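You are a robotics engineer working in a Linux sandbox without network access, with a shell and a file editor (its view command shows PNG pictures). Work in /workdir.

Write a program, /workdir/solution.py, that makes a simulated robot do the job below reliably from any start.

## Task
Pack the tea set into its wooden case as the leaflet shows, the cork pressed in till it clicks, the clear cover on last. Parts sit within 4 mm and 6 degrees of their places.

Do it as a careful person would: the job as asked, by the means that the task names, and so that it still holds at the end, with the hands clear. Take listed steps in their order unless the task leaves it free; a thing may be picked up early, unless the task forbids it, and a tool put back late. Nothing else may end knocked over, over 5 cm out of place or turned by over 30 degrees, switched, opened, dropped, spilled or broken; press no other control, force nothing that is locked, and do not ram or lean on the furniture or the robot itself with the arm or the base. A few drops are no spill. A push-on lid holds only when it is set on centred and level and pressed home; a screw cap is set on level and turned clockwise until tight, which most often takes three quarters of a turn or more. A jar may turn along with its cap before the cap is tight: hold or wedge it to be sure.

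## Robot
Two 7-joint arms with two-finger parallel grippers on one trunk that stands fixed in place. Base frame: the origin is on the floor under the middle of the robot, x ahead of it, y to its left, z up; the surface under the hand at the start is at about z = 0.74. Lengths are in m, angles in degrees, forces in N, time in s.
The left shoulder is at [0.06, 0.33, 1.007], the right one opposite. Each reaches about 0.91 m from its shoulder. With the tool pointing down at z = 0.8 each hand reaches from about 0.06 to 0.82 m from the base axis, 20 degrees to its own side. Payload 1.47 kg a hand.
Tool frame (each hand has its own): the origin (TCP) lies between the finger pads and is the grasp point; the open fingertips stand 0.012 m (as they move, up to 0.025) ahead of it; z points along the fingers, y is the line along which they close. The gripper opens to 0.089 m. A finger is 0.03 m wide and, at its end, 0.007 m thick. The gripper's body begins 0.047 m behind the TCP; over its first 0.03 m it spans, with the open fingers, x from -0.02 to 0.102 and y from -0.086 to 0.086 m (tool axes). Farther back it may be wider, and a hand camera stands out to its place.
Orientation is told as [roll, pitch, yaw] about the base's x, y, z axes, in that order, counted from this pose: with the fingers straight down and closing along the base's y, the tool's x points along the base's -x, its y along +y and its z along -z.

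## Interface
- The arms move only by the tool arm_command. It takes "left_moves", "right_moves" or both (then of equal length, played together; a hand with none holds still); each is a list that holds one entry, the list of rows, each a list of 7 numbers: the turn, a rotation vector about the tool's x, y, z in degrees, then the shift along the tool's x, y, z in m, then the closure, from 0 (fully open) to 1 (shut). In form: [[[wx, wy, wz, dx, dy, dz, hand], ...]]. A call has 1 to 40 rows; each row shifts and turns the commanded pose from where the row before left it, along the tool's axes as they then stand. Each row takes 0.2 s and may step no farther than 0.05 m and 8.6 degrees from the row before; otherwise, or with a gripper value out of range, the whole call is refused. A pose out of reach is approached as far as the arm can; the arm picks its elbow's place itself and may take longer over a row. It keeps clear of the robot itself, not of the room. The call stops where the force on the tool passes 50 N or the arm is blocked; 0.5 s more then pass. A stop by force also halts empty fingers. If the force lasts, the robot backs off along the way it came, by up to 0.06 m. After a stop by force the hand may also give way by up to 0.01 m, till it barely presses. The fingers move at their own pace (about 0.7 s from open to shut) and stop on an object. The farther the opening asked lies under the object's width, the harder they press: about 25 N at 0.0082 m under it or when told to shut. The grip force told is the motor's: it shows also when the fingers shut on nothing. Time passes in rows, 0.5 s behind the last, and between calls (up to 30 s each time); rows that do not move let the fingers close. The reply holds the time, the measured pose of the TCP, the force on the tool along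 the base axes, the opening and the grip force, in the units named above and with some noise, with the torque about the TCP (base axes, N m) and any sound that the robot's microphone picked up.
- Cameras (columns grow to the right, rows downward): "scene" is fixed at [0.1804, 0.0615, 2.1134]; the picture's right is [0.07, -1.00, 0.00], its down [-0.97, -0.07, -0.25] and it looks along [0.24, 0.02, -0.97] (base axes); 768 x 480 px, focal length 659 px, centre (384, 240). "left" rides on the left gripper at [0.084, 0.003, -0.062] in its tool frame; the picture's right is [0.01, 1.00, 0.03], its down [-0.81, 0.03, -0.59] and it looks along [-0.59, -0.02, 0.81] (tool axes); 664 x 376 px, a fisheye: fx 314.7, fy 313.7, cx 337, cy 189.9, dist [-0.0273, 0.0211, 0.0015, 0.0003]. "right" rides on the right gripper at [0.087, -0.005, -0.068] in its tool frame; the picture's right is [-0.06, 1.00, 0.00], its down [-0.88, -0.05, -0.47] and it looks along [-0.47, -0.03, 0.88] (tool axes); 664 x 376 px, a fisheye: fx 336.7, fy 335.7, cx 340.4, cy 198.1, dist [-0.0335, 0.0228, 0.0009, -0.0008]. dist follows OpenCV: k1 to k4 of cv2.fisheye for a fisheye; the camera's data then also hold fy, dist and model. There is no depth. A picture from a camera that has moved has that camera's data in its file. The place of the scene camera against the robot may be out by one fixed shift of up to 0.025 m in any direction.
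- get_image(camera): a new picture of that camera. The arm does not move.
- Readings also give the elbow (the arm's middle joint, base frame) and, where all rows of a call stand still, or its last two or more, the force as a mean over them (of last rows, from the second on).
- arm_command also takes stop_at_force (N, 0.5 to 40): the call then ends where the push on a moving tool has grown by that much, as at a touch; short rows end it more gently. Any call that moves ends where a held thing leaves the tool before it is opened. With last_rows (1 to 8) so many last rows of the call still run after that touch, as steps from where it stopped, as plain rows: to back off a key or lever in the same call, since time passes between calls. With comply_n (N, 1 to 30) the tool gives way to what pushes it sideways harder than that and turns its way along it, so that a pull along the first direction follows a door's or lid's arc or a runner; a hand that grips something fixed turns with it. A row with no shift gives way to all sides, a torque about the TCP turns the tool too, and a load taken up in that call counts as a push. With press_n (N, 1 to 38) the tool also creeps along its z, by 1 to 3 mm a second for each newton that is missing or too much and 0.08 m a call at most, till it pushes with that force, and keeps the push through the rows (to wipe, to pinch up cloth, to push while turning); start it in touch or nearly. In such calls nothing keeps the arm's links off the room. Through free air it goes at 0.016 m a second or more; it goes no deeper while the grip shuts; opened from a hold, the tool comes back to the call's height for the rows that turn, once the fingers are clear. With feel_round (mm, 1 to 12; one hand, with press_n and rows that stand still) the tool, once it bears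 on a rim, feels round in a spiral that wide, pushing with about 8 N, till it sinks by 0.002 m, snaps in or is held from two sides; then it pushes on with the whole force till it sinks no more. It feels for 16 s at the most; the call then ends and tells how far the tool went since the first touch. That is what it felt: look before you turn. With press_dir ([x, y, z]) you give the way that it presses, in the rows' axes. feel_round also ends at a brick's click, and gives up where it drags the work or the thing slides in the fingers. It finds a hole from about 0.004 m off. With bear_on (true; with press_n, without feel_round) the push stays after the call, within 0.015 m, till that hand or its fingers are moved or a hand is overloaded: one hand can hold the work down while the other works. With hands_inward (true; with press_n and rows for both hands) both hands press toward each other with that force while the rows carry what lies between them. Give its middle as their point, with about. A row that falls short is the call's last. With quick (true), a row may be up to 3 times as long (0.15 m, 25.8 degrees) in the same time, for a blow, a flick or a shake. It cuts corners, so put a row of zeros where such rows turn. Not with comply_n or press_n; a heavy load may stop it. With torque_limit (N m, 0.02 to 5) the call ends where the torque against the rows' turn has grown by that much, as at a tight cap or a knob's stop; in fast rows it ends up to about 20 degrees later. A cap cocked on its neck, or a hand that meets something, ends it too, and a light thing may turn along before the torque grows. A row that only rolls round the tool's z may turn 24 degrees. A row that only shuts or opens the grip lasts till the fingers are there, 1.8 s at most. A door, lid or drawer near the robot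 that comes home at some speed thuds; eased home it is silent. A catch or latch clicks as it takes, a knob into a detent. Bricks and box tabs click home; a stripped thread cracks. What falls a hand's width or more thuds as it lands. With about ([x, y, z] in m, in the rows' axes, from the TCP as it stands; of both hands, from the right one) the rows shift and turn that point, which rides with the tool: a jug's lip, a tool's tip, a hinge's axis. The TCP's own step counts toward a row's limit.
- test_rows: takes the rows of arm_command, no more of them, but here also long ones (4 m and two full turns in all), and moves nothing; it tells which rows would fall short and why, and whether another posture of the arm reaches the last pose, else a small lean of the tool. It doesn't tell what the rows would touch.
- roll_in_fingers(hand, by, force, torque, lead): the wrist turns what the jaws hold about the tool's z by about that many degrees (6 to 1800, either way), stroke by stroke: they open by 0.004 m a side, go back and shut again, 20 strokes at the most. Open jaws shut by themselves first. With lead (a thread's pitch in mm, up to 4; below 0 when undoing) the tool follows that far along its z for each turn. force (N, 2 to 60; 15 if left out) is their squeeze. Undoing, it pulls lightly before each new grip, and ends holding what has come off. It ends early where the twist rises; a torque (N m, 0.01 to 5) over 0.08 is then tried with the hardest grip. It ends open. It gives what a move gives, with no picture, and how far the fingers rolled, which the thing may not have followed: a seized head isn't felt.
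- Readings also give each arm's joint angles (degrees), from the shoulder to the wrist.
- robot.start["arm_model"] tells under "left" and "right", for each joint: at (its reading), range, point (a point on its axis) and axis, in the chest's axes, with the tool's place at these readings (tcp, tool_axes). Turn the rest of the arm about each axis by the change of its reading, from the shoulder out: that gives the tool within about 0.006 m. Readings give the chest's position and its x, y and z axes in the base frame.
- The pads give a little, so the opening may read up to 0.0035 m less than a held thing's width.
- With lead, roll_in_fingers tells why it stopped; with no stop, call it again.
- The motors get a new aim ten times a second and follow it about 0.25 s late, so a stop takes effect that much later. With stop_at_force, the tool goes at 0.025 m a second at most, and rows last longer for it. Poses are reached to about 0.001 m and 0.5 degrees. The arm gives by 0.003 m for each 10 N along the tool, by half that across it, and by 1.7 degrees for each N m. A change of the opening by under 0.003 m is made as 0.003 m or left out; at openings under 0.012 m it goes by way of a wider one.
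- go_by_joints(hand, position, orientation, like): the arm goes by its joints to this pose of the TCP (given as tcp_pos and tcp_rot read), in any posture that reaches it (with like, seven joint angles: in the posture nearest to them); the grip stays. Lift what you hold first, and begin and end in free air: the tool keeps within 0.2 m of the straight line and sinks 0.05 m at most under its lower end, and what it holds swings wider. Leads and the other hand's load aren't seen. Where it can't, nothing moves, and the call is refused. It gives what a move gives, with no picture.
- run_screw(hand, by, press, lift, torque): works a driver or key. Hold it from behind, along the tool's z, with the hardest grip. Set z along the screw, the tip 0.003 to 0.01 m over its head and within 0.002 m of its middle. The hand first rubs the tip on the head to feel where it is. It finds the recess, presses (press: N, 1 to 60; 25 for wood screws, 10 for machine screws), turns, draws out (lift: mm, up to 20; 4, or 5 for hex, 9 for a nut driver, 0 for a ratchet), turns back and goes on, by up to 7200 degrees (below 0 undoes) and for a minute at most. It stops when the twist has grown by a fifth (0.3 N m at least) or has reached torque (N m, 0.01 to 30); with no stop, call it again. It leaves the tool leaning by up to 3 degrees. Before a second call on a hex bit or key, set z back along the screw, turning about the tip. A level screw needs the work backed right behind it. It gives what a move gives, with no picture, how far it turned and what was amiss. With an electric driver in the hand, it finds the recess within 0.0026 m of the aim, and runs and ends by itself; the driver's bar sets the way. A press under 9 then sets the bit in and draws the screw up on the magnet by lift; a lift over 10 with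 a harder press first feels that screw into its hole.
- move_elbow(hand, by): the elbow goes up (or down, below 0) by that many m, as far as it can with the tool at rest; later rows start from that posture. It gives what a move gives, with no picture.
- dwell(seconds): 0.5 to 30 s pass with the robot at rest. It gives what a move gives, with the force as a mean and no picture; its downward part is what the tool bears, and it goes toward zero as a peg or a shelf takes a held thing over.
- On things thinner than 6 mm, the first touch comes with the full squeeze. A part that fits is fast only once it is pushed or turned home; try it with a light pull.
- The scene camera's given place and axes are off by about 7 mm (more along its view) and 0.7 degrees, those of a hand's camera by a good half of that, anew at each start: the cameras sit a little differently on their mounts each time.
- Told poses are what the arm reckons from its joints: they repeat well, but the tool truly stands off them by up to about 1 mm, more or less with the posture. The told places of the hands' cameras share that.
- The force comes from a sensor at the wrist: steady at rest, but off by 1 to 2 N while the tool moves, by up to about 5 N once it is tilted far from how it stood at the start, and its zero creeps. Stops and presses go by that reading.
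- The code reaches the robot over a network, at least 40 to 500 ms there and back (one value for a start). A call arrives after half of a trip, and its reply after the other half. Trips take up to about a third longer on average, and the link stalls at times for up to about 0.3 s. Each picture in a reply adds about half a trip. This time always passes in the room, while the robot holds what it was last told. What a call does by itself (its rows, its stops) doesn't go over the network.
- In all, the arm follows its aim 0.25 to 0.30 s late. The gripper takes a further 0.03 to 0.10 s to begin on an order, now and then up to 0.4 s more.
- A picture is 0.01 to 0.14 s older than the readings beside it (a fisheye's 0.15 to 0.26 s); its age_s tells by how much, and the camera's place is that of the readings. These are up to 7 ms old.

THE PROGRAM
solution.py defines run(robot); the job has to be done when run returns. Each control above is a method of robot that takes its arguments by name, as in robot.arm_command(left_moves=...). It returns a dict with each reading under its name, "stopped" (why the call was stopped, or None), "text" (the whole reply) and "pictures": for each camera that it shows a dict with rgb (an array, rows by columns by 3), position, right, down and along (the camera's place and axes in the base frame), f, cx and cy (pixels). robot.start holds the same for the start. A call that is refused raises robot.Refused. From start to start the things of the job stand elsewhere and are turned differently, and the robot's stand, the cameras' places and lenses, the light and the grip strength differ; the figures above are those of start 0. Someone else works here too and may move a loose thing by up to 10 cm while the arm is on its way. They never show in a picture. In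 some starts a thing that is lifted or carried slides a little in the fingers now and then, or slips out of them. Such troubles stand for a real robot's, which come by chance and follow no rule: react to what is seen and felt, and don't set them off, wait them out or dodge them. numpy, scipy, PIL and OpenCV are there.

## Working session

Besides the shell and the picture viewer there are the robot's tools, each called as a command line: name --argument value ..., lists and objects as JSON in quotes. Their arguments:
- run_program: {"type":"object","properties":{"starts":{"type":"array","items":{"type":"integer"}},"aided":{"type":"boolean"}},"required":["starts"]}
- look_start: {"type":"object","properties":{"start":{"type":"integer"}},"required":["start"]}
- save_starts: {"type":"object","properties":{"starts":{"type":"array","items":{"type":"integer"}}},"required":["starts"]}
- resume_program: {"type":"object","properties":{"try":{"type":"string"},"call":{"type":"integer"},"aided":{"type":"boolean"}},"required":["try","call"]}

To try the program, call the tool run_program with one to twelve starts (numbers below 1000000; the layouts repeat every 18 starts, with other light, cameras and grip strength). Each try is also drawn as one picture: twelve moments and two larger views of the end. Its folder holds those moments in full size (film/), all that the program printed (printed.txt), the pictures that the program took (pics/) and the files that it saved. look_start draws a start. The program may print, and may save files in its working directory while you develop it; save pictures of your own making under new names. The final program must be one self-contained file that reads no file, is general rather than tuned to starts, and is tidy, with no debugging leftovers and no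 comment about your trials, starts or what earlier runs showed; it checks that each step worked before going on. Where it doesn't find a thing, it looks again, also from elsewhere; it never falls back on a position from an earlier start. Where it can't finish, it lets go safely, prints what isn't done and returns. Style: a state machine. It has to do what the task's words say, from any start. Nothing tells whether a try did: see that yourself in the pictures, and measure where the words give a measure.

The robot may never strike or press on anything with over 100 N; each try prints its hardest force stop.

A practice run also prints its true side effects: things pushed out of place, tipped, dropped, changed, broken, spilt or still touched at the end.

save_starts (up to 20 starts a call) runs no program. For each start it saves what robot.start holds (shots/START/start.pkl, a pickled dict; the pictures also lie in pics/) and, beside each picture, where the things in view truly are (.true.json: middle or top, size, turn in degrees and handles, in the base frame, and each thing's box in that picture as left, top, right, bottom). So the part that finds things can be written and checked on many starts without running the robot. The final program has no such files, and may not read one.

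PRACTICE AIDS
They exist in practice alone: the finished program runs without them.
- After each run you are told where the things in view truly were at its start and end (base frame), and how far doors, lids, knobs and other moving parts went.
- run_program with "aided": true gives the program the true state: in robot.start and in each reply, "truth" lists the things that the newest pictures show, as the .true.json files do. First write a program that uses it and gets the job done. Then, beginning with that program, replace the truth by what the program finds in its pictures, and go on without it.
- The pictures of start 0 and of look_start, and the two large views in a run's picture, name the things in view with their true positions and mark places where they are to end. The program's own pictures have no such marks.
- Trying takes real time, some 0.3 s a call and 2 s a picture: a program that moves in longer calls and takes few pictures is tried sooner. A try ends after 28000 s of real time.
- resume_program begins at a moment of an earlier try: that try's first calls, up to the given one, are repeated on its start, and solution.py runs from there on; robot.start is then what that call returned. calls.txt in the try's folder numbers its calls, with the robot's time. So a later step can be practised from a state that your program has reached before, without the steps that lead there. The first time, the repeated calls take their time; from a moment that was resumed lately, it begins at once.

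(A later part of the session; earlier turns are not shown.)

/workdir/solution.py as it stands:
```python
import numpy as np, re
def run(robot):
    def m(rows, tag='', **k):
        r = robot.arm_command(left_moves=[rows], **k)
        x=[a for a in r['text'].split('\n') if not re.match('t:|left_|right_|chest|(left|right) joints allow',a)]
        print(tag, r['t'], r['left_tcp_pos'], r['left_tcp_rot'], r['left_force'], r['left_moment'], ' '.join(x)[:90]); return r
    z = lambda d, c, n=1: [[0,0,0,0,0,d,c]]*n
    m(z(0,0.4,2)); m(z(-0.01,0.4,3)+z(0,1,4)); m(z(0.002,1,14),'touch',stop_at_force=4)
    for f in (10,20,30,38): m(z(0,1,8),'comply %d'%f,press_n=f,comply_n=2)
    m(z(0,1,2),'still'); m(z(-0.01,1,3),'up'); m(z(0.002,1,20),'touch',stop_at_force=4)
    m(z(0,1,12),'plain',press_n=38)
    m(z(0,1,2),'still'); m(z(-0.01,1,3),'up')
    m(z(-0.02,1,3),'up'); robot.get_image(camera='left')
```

```bash
cd /workdir && wc -l src/* && cat dev/mk.sh && cat src/a_head.py src/b_shapes.py
```

```text
  125 src/a_head.py
  161 src/b_shapes.py
  222 src/c_view.py
  164 src/d_hand.py
   81 src/e_calib.py
  187 src/f_find.py
   93 src/g_plan.py
  435 src/h_pack.py
 1468 total
cd /workdir && cat src/*.py dev/hooks.py $@ > solution.py && python3 -m py_compile solution.py && wc -l solution.py
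"""Packs the tea set into its wooden case, step by step as the leaflet shows.

The hand cameras are calibrated on the fingers and on the case. Parts are found by colour and
shape, then measured by fitting their outlines. A state machine (Packer) takes each part through
locate, pick, carry, set down and check, and goes back a state where a check fails.

Poses are 4 x 4 matrices in the base frame. A part's origin is the middle of its underside.
Shapes are given in mm for a case 230 mm long; the set's real scale is measured.
"""
from contextlib import suppress
from copy import copy
from dataclasses import dataclass, replace
from functools import cached_property
from itertools import islice, product

import cv2
import numpy as np
from scipy.ndimage import gaussian_filter1d
from scipy.spatial import ConvexHull
from scipy.spatial.transform import Rotation

MM = 0.001
UP = np.array([0.0, 0.0, 1.0])
FINGERS_DOWN = np.diag([-1.0, 1.0, -1.0, 1.0])


# ---------------------------------------------------------------- geometry

def pose(position=(0, 0, 0), yaw=0.0, pitch=0.0, roll=0.0):
    matrix = np.eye(4)
    matrix[:3, :3] = Rotation.from_euler("xyz", [roll, pitch, yaw], degrees=True).as_matrix()
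    matrix[:3, 3] = position
    return matrix


def motion(step):
    """The pose for a shift (m) and a rotation vector (degrees)."""
    matrix = np.eye(4)
    matrix[:3, :3] = cv2.Rodrigues(np.radians(np.asarray(step[3:6], float)))[0]
    matrix[:3, 3] = step[:3]
    return matrix


def step_between(start, goal):
    """The shift and rotation vector, in the axes of start, that lead to goal."""
    relative = inverse(start) @ goal
    return np.r_[relative[:3, 3], Rotation.from_matrix(relative[:3, :3]).as_rotvec(degrees=True)]


def inverse(matrix):
    return np.linalg.inv(matrix)


def transform(matrix, points):
    return np.asarray(points) @ matrix[:3, :3].T + matrix[:3, 3]


def shifted(matrix, shift):
    moved = matrix.copy()
    moved[:3, 3] += shift
    return moved


def raised(matrix, height):
    return shifted(matrix, UP * height)


def at_height(matrix, z):
    return raised(matrix, z - matrix[2, 3])


def scaled(matrix, factor):
    return matrix @ np.diag([factor, factor, factor, 1.0])


def yaw_of(matrix):
    return np.degrees(np.arctan2(matrix[1, 0] - matrix[0, 1], matrix[0, 0] + matrix[1, 1]))


def tilt_of(matrix):
    return np.degrees(np.arccos(np.clip(matrix[2, 2], -1, 1)))


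def wrapped(angle, period=360.0):
    return (angle + period / 2) % period - period / 2


def length(vectors):
    return np.linalg.norm(vectors, axis=-1)


def unit(vectors):
    return vectors / (length(vectors)[..., None] + 1e-12)


def block(xs, ys, zs):
    return np.array(list(product(xs, ys, zs)), float)


def slab(half_x, half_y, bottom, top):
    return block((-half_x, half_x), (-half_y, half_y), (bottom, top))


def lathe(*profile, sides=48):
    """The corners of a round solid with the given (radius, height) profile."""
    angles = np.linspace(0, 2 * np.pi, sides, endpoint=False)
    return np.concatenate([np.c_[r * np.cos(angles), r * np.sin(angles), np.full(sides, z)]
                           for r, z in profile])


def faces(solid):
    """The planes that bound a convex solid, as rows (normal, offset), negative inside."""
    return np.unique(ConvexHull(solid).equations.round(6), axis=0)


def placed_faces(planes, matrix, scale=1.0):
    normals = planes[:, :3] @ matrix[:3, :3].T
    return np.c_[normals, planes[:, 3] * scale - normals @ matrix[:3, 3]]


def clearance(points, solids):
    """How far the nearest of the points stays outside the solids (given by their faces)."""
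    return min(((points @ s[:, :3].T + s[:, 3]).max(axis=1).min() for s in solids), default=1.0)


# ---------------------------------------------------------------- the parts and the gripper

@dataclass(eq=False)
class Outline:
    """Convex solids of one colour whose common silhouette is looked for.

    Without a colour, it is the near lip of a mouth: an edge with a darker inside.
    """
    colour: str
    solids: list
    where: callable = None  # tells from x, y and z which of its points are of use


@dataclass(eq=False)
class Kind:
    name: str
    outlines: list
    bulk: list              # convex solids that block the view and the hand
    width: float = 0.0      # between the pads
    grips: tuple = ()       # (offset toward the camera, height of the fingertips, cost)
    period: int = 15        # the turn after which it looks the same
    grip_turn: int = 15     # the turn between the ways to grip it
    hover: float = 0.06     # how high over its seat (m) it is brought in

    @cached_property
    def faces(self):
        return [faces(solid) for solid in self.bulk]

    @cached_property
    def corners(self):
        return np.concatenate(self.bulk)

    @cached_property
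    def skin(self):
        """Points on its surface, close enough together to test for room."""
        if self.grip_turn == 15:
            return self.corners
        return block(*(np.linspace(-half, half, int(half / 12) + 2) for half in self.halves), (0, self.height / 2))

    @cached_property
    def height(self):
        return self.corners[:, 2].max()

    @cached_property
    def halves(self):
        return self.corners[:, :2].max(axis=0)

    @cached_property
    def radius(self):
        return length(self.corners[:, :2]).max()

    @property
    def colour(self):
        return self.outlines[0].colour


def pot(name, colour, profile, mouth, fingertips):
    outlines = [Outline(colour, [lathe(*profile)], lambda x, y, z: z > 20), Outline("", [lathe(mouth)]),
                Outline("bark", [lathe(*profile)], lambda x, y, z: z < 7)]
    return Kind(name, outlines, [lathe(*profile, sides=16)], 2 * max(profile)[0], ((0, fingertips, 0),))


def divider(name, half, offsets):
    grips = tuple((offset, fingertips, cost + extra)
                  for offset, cost in offsets for fingertips, extra in ((11, 0), (17.5, 1)))
    plate = [np.r_[slab(half, 2.5, 0.6, 27.4), slab(half - 0.6, 2.5, 0, 28)]]
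    outlines = [Outline("tan", plate, lambda x, y, z: (z > 10) | (abs(x) > half - 1)),
                Outline("tan", [slab(half, 2.5, 28, 28)])]
    return Kind(name, outlines, plate, 5, grips, 180, 180)


FLOOR, WALL_TOP, CELL = 8.5, 31.0, 67.0
GROOVE = 6.0                # how high the dividers stand in their rest
CASE = Kind("case", [Outline("wood", [slab(114.6, 81.1, 0.4, 8.4), slab(104.7, 71.2, FLOOR, 30.6)])],
            [slab(115, 81.5, 0, FLOOR)]
            + [block((-105, 105), (64.5 * s, 71.5 * s), (FLOOR, WALL_TOP)) for s in (1, -1)]
            + [block((98 * s, 105 * s), (-71.5, 71.5), (FLOOR, WALL_TOP)) for s in (1, -1)], grip_turn=180)
LONG = divider("long divider", 97.5, ((24, 0), (50, 2), (72, 4), (82, 5), (90, 6)))
SHORT = divider("short divider", 64, ((26, 0), (38, 1), (52, 4)))
DIVIDERS = (LONG, SHORT)
MUG = pot("mug", "grey", ((20.5, 0), (24.5, 2.5), (26.3, 7), (27, 14), (27.2, 30), (27.2, 44), (25.8, 46)), (23.2, 45.3), 31)
CADDY = pot("caddy", "red", ((18, 0), (21.5, 2.5), (23.2, 7), (23.8, 14), (24, 30), (24, 48), (22.7, 50)), (20, 49.3), 32)
CUP = pot("cup", "blue", ((14, 0), (19, 6), (22.3, 17), (24.3, 31), (24.7, 39), (23.3, 41.1)), (20.8, 40.5), 30)
FROG = Kind("frog", [Outline("bark", [lathe((16.8, 1.3), (16.8, 33))], lambda x, y, z: z < 28)],
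            [lathe((17, 0), (17, 54), sides=16)], 33.5, ((0, 19, 0),), 360)
CORK = Kind("cork", [Outline("wood", [lathe((22.85, 8), (22.85, 21))], lambda x, y, z: z < 20.9),
                     Outline("wood", [lathe((22.85, 21))])],
            [lathe((23, 8), (23, 22), sides=16), lathe((18, 0), (18, 8), sides=16)], 46, ((0, 10.5, 0),))
INFUSER = Kind("infuser", [Outline("grey", [lathe((26.25, 39.9))]), Outline("", [lathe((19.4, 40.2))])],
               [lathe((26.2, 30), (26.2, 40), sides=16), lathe((17, 0), (19, 30), sides=16)],
               52.5, ((0, 31, 0),))
LID = Kind("lid", [Outline("grey", [lathe((25.7, 8.2), (25.7, 11.2), (8, 16)), lathe((7, 15), (7, 24)),
                                    lathe((7, 23), (9, 26), (9, 29), (5, 31))])],
           [lathe((16, 0), (26, 8), (26, 11), (8, 16), sides=16), lathe((8, 16), (9, 31), sides=16)],
           17, ((0, 18, 0),))
COVER = Kind("cover", [Outline("wood", [slab(110.2, 76.7, 88, 91)]), Outline("wood", [slab(34, 7.5, 91, 113)])],
             [slab(110.2, 76.7, 0, 91), slab(35, 7.5, 91, 113)], 16, ((0, 94, 0),), 180, 180, 0.11)
JAWS = Kind("jaws", [], [slab(16, 10, -40, 25)])
REST = Kind("divider rest", [], [slab(62, 70, 0, 13)])
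LEAFLET = Kind("leaflet", [], [np.r_[block((-225, 225), (-10, 200), (0,)), block((-225, 225), (175, 200), (275,))]])

FULL_OPENING = 0.0888


def fingertip(opening):
    """How far the fingertips stand ahead of the TCP: the fingers swing on links of 55 mm."""
    return np.sqrt(0.055 ** 2 - (opening / 2 - 0.009) ** 2) - 0.030


def rounded_plate(half, radius, ys, end):
    angles = np.linspace(0, np.pi / 2, 5)
    edge = [(half - radius * (1 - np.cos(a)), end - radius * (1 - np.sin(a))) for a in angles] + [(half, -40)]
    return np.array([(side * x, y, z) for x, z in edge for side in (1, -1) for y in ys])


# One finger, in mm from the middle of its tip's inner edge.
FINGER = [rounded_plate(15.7, 4.8, (2.15, 6.9), 0), rounded_plate(15.0, 4.1, (0, 2.15), -1.7),
          block((-10, 10), (6.9, 13.9), (-40, -14.3))]
KNUCKLE = np.r_[block((-20, 20), (1, 16), (-31,)), block((-20, 20), (-25, 44), (-62, -90))]
CAMERA_BODY = block((0.02, 0.06, 0.112), (-0.025, 0, 0.025), (-0.045, -0.09))


def both_fingers(solids, opening):
    """Solids of one finger, for both fingers in the tool frame."""
    root = np.array([0, opening / 2, fingertip(opening)])
    return [(solid * MM + root) * (1, side, 1) for side in (1, -1) for solid in solids]


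def hand_points(opening):
    """Points on the surface of the gripper in the tool frame, to test for room."""
    across = np.linspace(-1, 1, 9)
    finger = [block(15.5 * across, (0, 3.5, 7), (0, -7, -14, -24)), block(10 * across, (10.5, 14), (-13, -22, -31)),
              block(20 * across[::2], (18,), (-33,)), block(20 * across[::2], (31,), (-48,)),
              block(20 * across[::2], (44,), (-60, -90))]
    return np.concatenate(both_fingers(finger, opening) + [CAMERA_BODY])


@dataclass(eq=False)
class Thing:
    kind: Kind
    pose: np.ndarray
    mm: float               # the length of one of its shape's millimetres

    @property
    def position(self):
        return self.pose[:3, 3]

    def points(self, points):
        return transform(self.pose, np.asarray(points, float) * self.mm)

    def top(self):
        return self.points(self.kind.corners)[:, 2].max()

    def bare(self):
        """The thing with its whole silhouette as its only outline."""
        return replace(self, kind=replace(self.kind, outlines=[Outline(self.kind.colour, self.kind.bulk)]))

    def solids(self):
        return [placed_faces(planes, self.pose, self.mm) for planes in self.kind.faces]
```

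```bash
cd /workdir && cat src/h_pack.py
```

```text
# ---------------------------------------------------------------- the state machine

@dataclass(eq=False)
class Step:
    kind: Kind
    seat: tuple             # in the case, seen from its label: x to the right, y to the back
    yaw: float = 0.0
    on: Kind = None         # the part that it is centred on
    entry: float = 0.0      # how far above its seat it can first touch something
    thing: Thing = None     # the part that was put there
    done: bool = False
    attempts: int = 0


def leaflet_steps():
    back, front = CELL / 2, -CELL / 2
    return [Step(LONG, (0, 0, FLOOR), entry=23),
            *(Step(SHORT, (side * CELL / 2, 0, FLOOR), 90, entry=28) for side in (1, -1)),
            Step(CADDY, (CELL, back, FLOOR)), Step(FROG, (0, back, FLOOR)), Step(MUG, (-CELL, back, FLOOR)),
            Step(CORK, (CELL, back, 52.5), on=CADDY, entry=8), Step(INFUSER, (-CELL, back, 24), on=MUG, entry=30),
            Step(LID, (-CELL, back, 57), on=INFUSER, entry=8),
            *(Step(CUP, (column * CELL, front, FLOOR)) for column in (0, 1, -1)),
            Step(COVER, (0, 0, FLOOR), entry=23)]


class Packer:
    """Each state is a method that returns the next state, or raises Trouble to go to recover."""

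    TABLE_GUESS, SURVEY_HEIGHT, HOVER = 0.74, 1.0, 0.06
    MOST_ATTEMPTS, MOST_SETBACKS, MOST_SURVEYS = 6, 16, 4
    NUDGES = (0, 0, 1, -1, 0.5, -0.5, 1.8, -1.8)    # mm to the side, for each try at a seat

    def __init__(self, robot):
        self.robot = robot
        self.hands = [Hand(robot, side) for side in ("left", "right")]
        self.steps = leaflet_steps()
        self.things, self.views = [], []
        self.case = self.table = None
        self.hand = self.watcher = None
        self.watcher_offset = np.zeros(3)
        self.step = self.part = self.grasp = None
        self.origin = None      # where the part was taken from
        self.spot = None        # where it is to go, if not to its seat
        self.surveys = self.tries = self.setbacks = 0

    def run(self):
        state = self.survey
        while state:
            note("state", state.__name__, self.part.kind.name if self.part else "")
            try:
                state = state()
            except (Trouble, self.robot.Refused) as trouble:
                note("TROUBLE", state.__name__, trouble)
                print(f"Setback in {state.__name__}: {trouble}.")
                self.setbacks += 1
                state = None if state == self.finish else self.recover
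        missing = [step.kind.name for step in self.steps if not step.done]
        print("Not done: " + ", ".join(missing) + "." if missing else "The tea set is packed.")

    # ---- helpers

    @property
    def others(self):
        return [thing for thing in self.things if thing is not self.part]

    @property
    def packed(self):
        return [step.thing for step in self.steps if step.thing]

    def missing(self):
        kinds = [step.kind for step in leaflet_steps()]
        for thing in self.things:
            if thing.kind in kinds:
                kinds.remove(thing.kind)
        return kinds

    def use(self, hand):
        for other in self.hands:
            if other is not hand:
                other.park()
        if hand.twist > 60 and hand.held is None:
            hand.park()
        self.hand, self.watcher = hand, None

    def look_from(self, x, y, pitch):
        hand = self.hand
        direction, distance = hand.bearing(np.array([x, y]))
        distance = np.clip(distance, 0.3, 0.62 - 0.004 * pitch)
        position = transform(pose((*hand.shoulder[:2], self.SURVEY_HEIGHT), direction), (distance, 0, 0))
        hand.travel(hand.facing(position, pitch), self.SURVEY_HEIGHT)
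        hand.play([hand.aim])
        return hand.look()

    def move_over(self, goal):
        """Travels to the goal, as low as the things on the way allow."""
        hand, table = self.hand, self.case.position[2]
        points = hand_points(hand.opening)[::3]
        if hand.held is not None:
            points = np.r_[points, transform(scaled(hand.held, self.part.mm), self.part.kind.skin)]
        solids = [solid for thing in (self.things if hand.held is None else self.others) for solid in thing.solids()]
        for z in np.arange(table + 0.08, table + 0.3, 0.01):
            swept = np.concatenate([transform(tool, points) for tool in hand.arc(goal, z)])
            if swept[:, 2].min() > table + 0.066 and clearance(swept, solids) > 0.012:
                break
        hand.travel(goal, max(z, min(goal[2, 3], hand.aim[2, 3])))

    def seat_of(self, step):
        seat = self.case.pose @ pose(np.array(step.seat) * self.case.mm, step.yaw)
        for below in self.packed:
            if below.kind is step.on:
                seat[:2, 3] = below.position[:2]
        return seat

    def goal(self):
        """Where the part is to end."""
        return (self.seat_of(self.step) if self.spot is None else self.spot) @ pose(yaw=self.grasp.spin)

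    def put_pose(self, height=0.0):
        """The tool's pose with the part at a height over its goal."""
        return self.goal() @ pose((0, self.NUDGES[self.tries] * MM, height)) @ inverse(self.hand.held)

    def above_place(self):
        return self.hand.tool[2, 3] - self.put_pose()[2, 3]

    def move_case(self, place):
        """Takes note of the case's new place; what is packed in it goes along."""
        change = standing(place, self.case.position[2]) @ inverse(self.case.pose)
        for thing in [self.case] + self.packed:
            thing.pose = change @ thing.pose

    def follow_case(self, view):
        """Measures the case anew. Tells whether it is still about where it was."""
        place, found = measure(self.case, [view], self.things, (1.5, 1.5, 0.2, 0.03, 0.03, 0.7))
        if found.support > 0.7 and found.count > 60:
            self.move_case(place)
        note("target case", np.round(found.x * np.r_[[1000] * 3, 1, 1, 1], 1), round(found.support, 2), found.count)
        return found.support > 0.45

    def side_view(self):
        view = self.watcher.look()
        view.tool = shifted(view.tool, self.watcher_offset)
        return view

    def sight(self):
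        """Measures where the part's seat is, and how the part sits in the fingers."""
        part, hand, view = self.part, self.hand, self.hand.look()
        part.pose = view.tool @ hand.held
        if self.spot is None:
            self.follow_case(view)
            for below in [thing for thing in self.packed if thing.kind is self.step.on]:
                place, found = measure(below, [view], self.things, (2, 2, 0.2, 0, 0, 0))
                if found.support > 0.75 and found.count > 25:
                    below.pose = standing(place, below.position[2])
                note("target", below.kind.name, np.round(found.x[:3] * 1000, 1), round(found.support, 2), found.count)
        others, stages = self.others, [([view], (2, 0.3, 1, 0.1, 3, 0.2))]
        if self.watcher:
            side = self.watcher.look()
            self.watcher_offset = arm_offset(side, view, part)
            side.tool = shifted(side.tool, self.watcher_offset)
            others.append(Thing(JAWS, view.tool, MM))
            stages = [([side], (3, 0, 3, 0, 4, 0)), ([view, side], (1, 0.3, 0.5, 0.1, 0.5, 0.2))]
        for views, spread in stages:
            place, found = measure(part.bare() if self.watcher else part, views, others, spread, view.tool @ pose((0, 0, 0.015)))
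            if found.support > 0.6:
                part.pose, hand.held = place, inverse(view.tool) @ place
            note("held", np.round(found.x * np.r_[[1000] * 3, 1, 1, 1], 1), round(found.support, 2), found.count)

    # ---- states

    def survey(self):
        """Looks over the whole table with both hands, from other places each time."""
        self.views = views = []
        ahead, aside, _ = transform(pose(yaw=130 * self.surveys), (0.07 * bool(self.surveys), 0, 0))
        self.surveys += 1
        for hand in self.hands:
            self.use(hand)
            outward = np.sign(hand.shoulder[1])
            for x, y, pitch, opening in ((0.40, 0.22, 10, 1), (0.47, 0.35, 20, 0.02), (0.60, 0.30, 5, 1),
                                         (0.57, 0.06, 0, 1), (0.45, 0.04, 20, 0.02)):
                hand.set_opening(opening, wait=False)
                views.append(self.look_from(x + ahead, 0.12 + outward * (y + aside), pitch))
            if not self.things:
                calibrate_on_fingers(hand, blended([view for view in views if view.hand is hand]))
        return self.take_stock if self.things else self.calibrate

    def calibrate(self):
        views = self.views
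        case = find_case(views, self.TABLE_GUESS)
        for hand in reversed(self.hands):
            self.use(hand)
            hand.set_opening(0.06, wait=False)
            direction, distance = hand.bearing(case.position)
            position = transform(pose((*hand.shoulder[:2], case.position[2] + 0.17), direction), (min(distance, 0.68), 0, 0))
            for turn in (-40, -160, -280):
                hand.travel(pose(position, direction + turn) @ FINGERS_DOWN, position[2] + 0.02)
                views.append(hand.look())
        learn_colour("table", case.points(lathe((150, 0), (175, 0), (200, 0))), views)
        learn_colour("brown", case.points(lathe((20, FLOOR), (40, FLOOR))), views)
        blends = {hand: blended([view for view in views if view.hand is hand]) for hand in self.hands}
        found = calibrate_on_case(case, views, blends)
        note("case", round(found.support, 2), round(case.mm / MM, 3))
        if found.support < 0.6:
            raise Trouble("the case does not show clearly")
        self.case, self.things = case, [case] + find_leaflet(views, case)
        return self.take_stock

    def take_stock(self):
        case, views = self.case, self.views
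        found = find_parts(self.missing(), Chart(views, case.position, (0.4, 0.65), 2.5 * MM), case, self.things)
        self.things += found
        dividers = [thing for thing in found if thing.kind in DIVIDERS]
        if len(dividers) > 1:
            middle = np.mean([thing.position for thing in dividers], axis=0)
            self.things.append(Thing(REST, pose((*middle[:2], case.position[2]), yaw_of(dividers[0].pose)), case.mm))
        if not self.step:
            self.table = faces(np.concatenate([thing.points(thing.kind.corners)[:, :2] for thing in self.things]))
        for thing in found:
            if thing.kind is CADDY:
                learn_colour("red", thing.points(lathe((21, 45))), views)
            if thing.kind is LONG:
                learn_colour("tan", thing.points(block(range(-90, 91, 5), (0,), (24,))), views)
        note("found", len(self.things), hands={h.side: (h.mount, h.white, h.palette) for h in self.hands})
        return self.survey if self.missing() and self.surveys < 3 else self.choose

    def choose(self):
        self.step = step = next((step for step in self.steps if not step.done), None)
        if not step or step.attempts == self.MOST_ATTEMPTS or self.surveys > self.MOST_SURVEYS:
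            return self.finish
        step.attempts += 1
        loose = [thing for thing in self.things if thing.kind is step.kind and thing not in self.packed]
        if not loose and not step.thing:
            return self.survey
        plans = []
        for self.part in [step.thing] if step.thing else loose:
            grasp = plan_grasp(self.hands, self.part, self.seat_of(step), self.others)
            plans.append((grasp.cost if grasp else np.inf, self.part, grasp))
        cost, self.part, self.grasp = min(plans, key=lambda plan: plan[0])
        self.spot = None
        note("plan", self.part.kind.name, round(cost, 1))
        return self.approach if cost < 12 else self.choose_stopover

    def choose_stopover(self):
        """Looks for a free spot on the table from which the part is easier to pack."""
        part, limit = self.part, self.grasp.cost if self.grasp else np.inf
        solids = [solid for thing in self.others for solid in thing.solids()]
        yaws = (0,) if part.kind.grip_turn == 15 else range(0, 180, 30)
        spots = [self.case.pose @ pose(shift, yaw) for yaw in yaws
                 for shift in block(np.arange(-0.3, 0.31, 0.02), np.arange(-0.26, 0.2, 0.02), (0,))]
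        spots.sort(key=lambda spot: max(hand.bearing(spot[:3, 3])[1] for hand in self.hands))
        free = (spot for spot in spots
                if (transform(spot, 0.6 * part.mm * part.kind.corners)[:, :2] @ self.table[:, :2].T + self.table[:, 2]).max() < 0
                and clearance(transform(spot, part.mm * part.kind.skin), solids) > (0.015 if part.kind is COVER else 0.035))
        for spot in islice(free, 4):
            first = plan_grasp(self.hands, part, spot, self.others, limit)
            second = first and plan_grasp(self.hands, replace(part, pose=spot), self.seat_of(self.step), self.others, limit - first.cost)
            if second:
                self.spot, self.grasp, limit = spot, first, first.cost + second.cost
        note("stopover", limit, None if self.spot is None else self.spot[:3, 3])
        if not self.grasp:
            raise Trouble(f"no hand can bring the {part.kind.name} to its place")
        return self.approach

    def approach(self):
        self.use(self.grasp.hand)
        self.hand.set_opening(wide_opening(self.part), wait=False)
        self.move_over(raised(self.part.pose @ self.grasp.hold, self.HOVER))
        return self.locate

    def locate(self):
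        """Measures the part from above, and again from just over it in case it was being moved."""
        part, hand = self.part, self.hand
        for within in (8 * MM, 2 * MM):
            place, found = measure(part, [hand.look()], self.others, (3, 3, 0.3, 0, 0, 2))
            moved = length(place[:2, 3] - part.position[:2])
            if found.support < 0.6 or moved > within:
                note("LOST", round(found.support, 2), found.count, round(moved / MM, 1))
                raise Trouble(f"the {part.kind.name} is not where it was")
            part.pose = standing(place, part.position[2])
            note("locate", round(found.support, 2), found.count, round(moved / MM, 1))
            hand.go(hand.eased(at_height(part.pose @ self.grasp.hold, part.top() + 0.026 + within))[0])
        return self.pick

    def search(self):
        part, hand = self.part, self.hand
        x, y = part.position[:2]
        hand.set_opening(FULL_OPENING, wait=False)
        views = [self.look_from(x + dx, y + dy, 10) for dx, dy in ((0, 0.07), (0, -0.07))]
        found = find_parts([part.kind], Chart(views, part.position, (0.22, 0.22), 2.5 * MM), self.case, self.others)
        self.things, self.part, self.step.thing = self.others + found, None, None
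        note("SEARCH", len(found))
        return self.choose if found else self.survey

    def pick(self):
        part, hand = self.part, self.hand
        if hand.feel(hand.eased(part.pose @ self.grasp.hold)[0], 6, 5 * MM):
            raise Trouble(f"the fingers met something at the {part.kind.name}")
        hand.set_opening(0)
        note("grip", round(hand.opening / part.mm, 1), hand.force)
        if hand.opening < 2 * MM or abs(hand.opening - part.kind.width * part.mm) > 4.5 * MM:
            raise Trouble(f"the fingers missed the {part.kind.name}")
        hand.held = as_gripped(hand.tool, part.pose, self.grasp.hold)
        self.origin, self.step.thing = part.pose, None
        hand.go(hand.eased(raised(hand.aim, 0.03))[0], shift=0.01)
        return self.carry

    def carry(self):
        hand, part = self.hand, self.part
        self.tries = 0
        self.move_over(self.put_pose(part.kind.hover))
        part.pose = hand.tool @ hand.held
        if self.spot is None and part.kind in DIVIDERS:
            self.watcher = next(other for other in self.hands if other is not hand)
            self.watcher.set_opening(FULL_OPENING, wait=False)
            self.watcher.travel(lookout(self.watcher, hand, part, self.others), self.SURVEY_HEIGHT - 0.04)
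        return self.aim

    def aim(self):
        hand = self.hand
        self.sight()
        if self.spot is None and self.part.kind is not COVER:
            hand.go(self.put_pose(max(self.step.entry, 28 * (not self.step.on)) * self.case.mm + 0.007))
            self.sight()
        if self.watcher:
            return self.hook_in
        hand.go(self.put_pose(self.above_place() - 2 * MM))
        return self.lower

    def back_off(self):
        note("BLOCKED", round(self.above_place() / MM, 1))
        self.hand.go(raised(self.hand.aim, self.part.kind.hover - self.above_place()), shift=0.008)
        if self.tries + 1 == len(self.NUDGES):
            raise Trouble(f"the {self.part.kind.name} does not go in")
        self.tries += 1
        return self.aim

    def hook_in(self):
        """Dips the divider's near end into its slot and draws it up to the wall, so the far end clears."""
        hand, mm = self.hand, self.case.mm
        half = self.part.kind.halves[0] * mm
        sense = np.sign(hand.held[0, 0])
        corner = hand.held @ pose((sense * half, 0, 0), 90 - 90 * sense)
        ends = transform(hand.held, ((-half, 0, 0), (half, 0, 0)))

        def station(height, along, dip, aside=0.0):
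            swing, slope = np.degrees(np.array((aside, dip)) * MM / (2 * half))
            return (self.put_pose((WALL_TOP - FLOOR) * mm + height * MM)
                    @ corner @ pose((along * MM, 0, 0), swing, slope) @ inverse(corner))

        def reach(goal, shift):
            touched = hand.feel(goal, 2, shift * MM)
            aside = (transform(inverse(goal) @ hand.tool, ends) - ends)[:, 1]
            note("hook", bool(touched), np.round(step_between(goal, hand.tool) * np.r_[[1000] * 3, 1, 1, 1], 1), np.round(aside / MM, 1), hand.force)
            return not touched

        if not (reach(station(2, -1.5, 7), 2) and reach(station(-4.5, -1.5, 7), 0.6)):
            return self.back_off
        for aside in (0, 1.3, -1.3):
            reach(station(-4.5, 0.9, 7, aside), 1)
            if reach(station(-7, 0.7, 0, aside), 0.35):
                return self.lower
        return self.back_off

    def lower(self):
        hand = self.hand
        entry = self.step.entry * self.case.mm * (self.spot is None)
        touched = False
        for height, shift in ((entry + 3 * MM, 5 * MM), (entry - 6 * MM, MM), (3 * MM, 2 * MM), (-4 * MM, 0.8 * MM)):
            if not touched and -5 * MM < height < self.above_place():
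                touched = hand.feel(at_height(hand.aim, self.put_pose(height)[2, 3]), 4, shift)
                note("lower", touched, np.round(step_between(self.put_pose(), hand.tool) * np.r_[[1000] * 3, 1, 1, 1], 1), hand.force)
        if self.above_place() > 4 * MM:
            return self.back_off
        return self.press if self.part.kind is CORK and self.spot is None else self.release

    def press(self):
        hand = self.hand
        for force in (25, 38):
            hand.play([hand.aim] * 12, press_n=force)
            note("press", round(self.above_place() / MM, 1), hand.force, "click" in hand.heard)
            if "click" in hand.heard:
                break
        return self.release

    def release(self):
        hand, part = self.hand, self.part
        part.pose, hand.held = hand.tool @ hand.held, None
        hand.set_opening(loose_opening(part))
        hand.go(hand.eased(raised(hand.aim, self.HOVER))[0], shift=0.015)
        return self.check

    def check(self):
        part, views = self.part, [self.hand.look()]
        if self.spot is None:
            self.follow_case(views[0])
        if self.watcher:
            views.append(self.side_view())
        part.pose = self.goal()
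        place, found = measure(part, views, self.others, (3, 3, 0.3, 0, 0, 2))
        if found.support > 0.6:
            part.pose = standing(place, part.position[2])
        note("check", np.round(found.x * np.r_[[1000] * 3, 1, 1, 1], 1), round(found.support, 2), found.count)
        if self.spot is None:
            self.step.thing, self.step.done = part, True
        return self.choose

    def recover(self):
        """After a setback: puts back what the hand holds, or draws back and looks again."""
        hand = self.hand
        if self.setbacks > self.MOST_SETBACKS or self.surveys > self.MOST_SURVEYS:
            return self.finish
        if not self.part:
            return self.survey
        if hand.held is not None:
            self.use(hand)
            self.spot, self.grasp.spin = self.origin, 0
            return self.carry
        if hand.closure == 1:
            self.part.pose = pose((*hand.tool[:2, 3], self.case.position[2]))
            hand.set_opening(max(wide_opening(self.part), hand.opening + 6 * MM))
        hand.go(hand.eased(raised(hand.aim, self.HOVER))[0], shift=0.015)
        self.use(hand)
        return self.search

    def finish(self):
        hand = self.hand
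        if hand.held is not None:
            hand.held = None
            hand.feel(at_height(hand.aim, self.case.position[2]), 4, 3 * MM)
            hand.set_opening(loose_opening(self.part))
        self.use(hand)
        hand.park()


def run(robot):
    Packer(robot).run()
```

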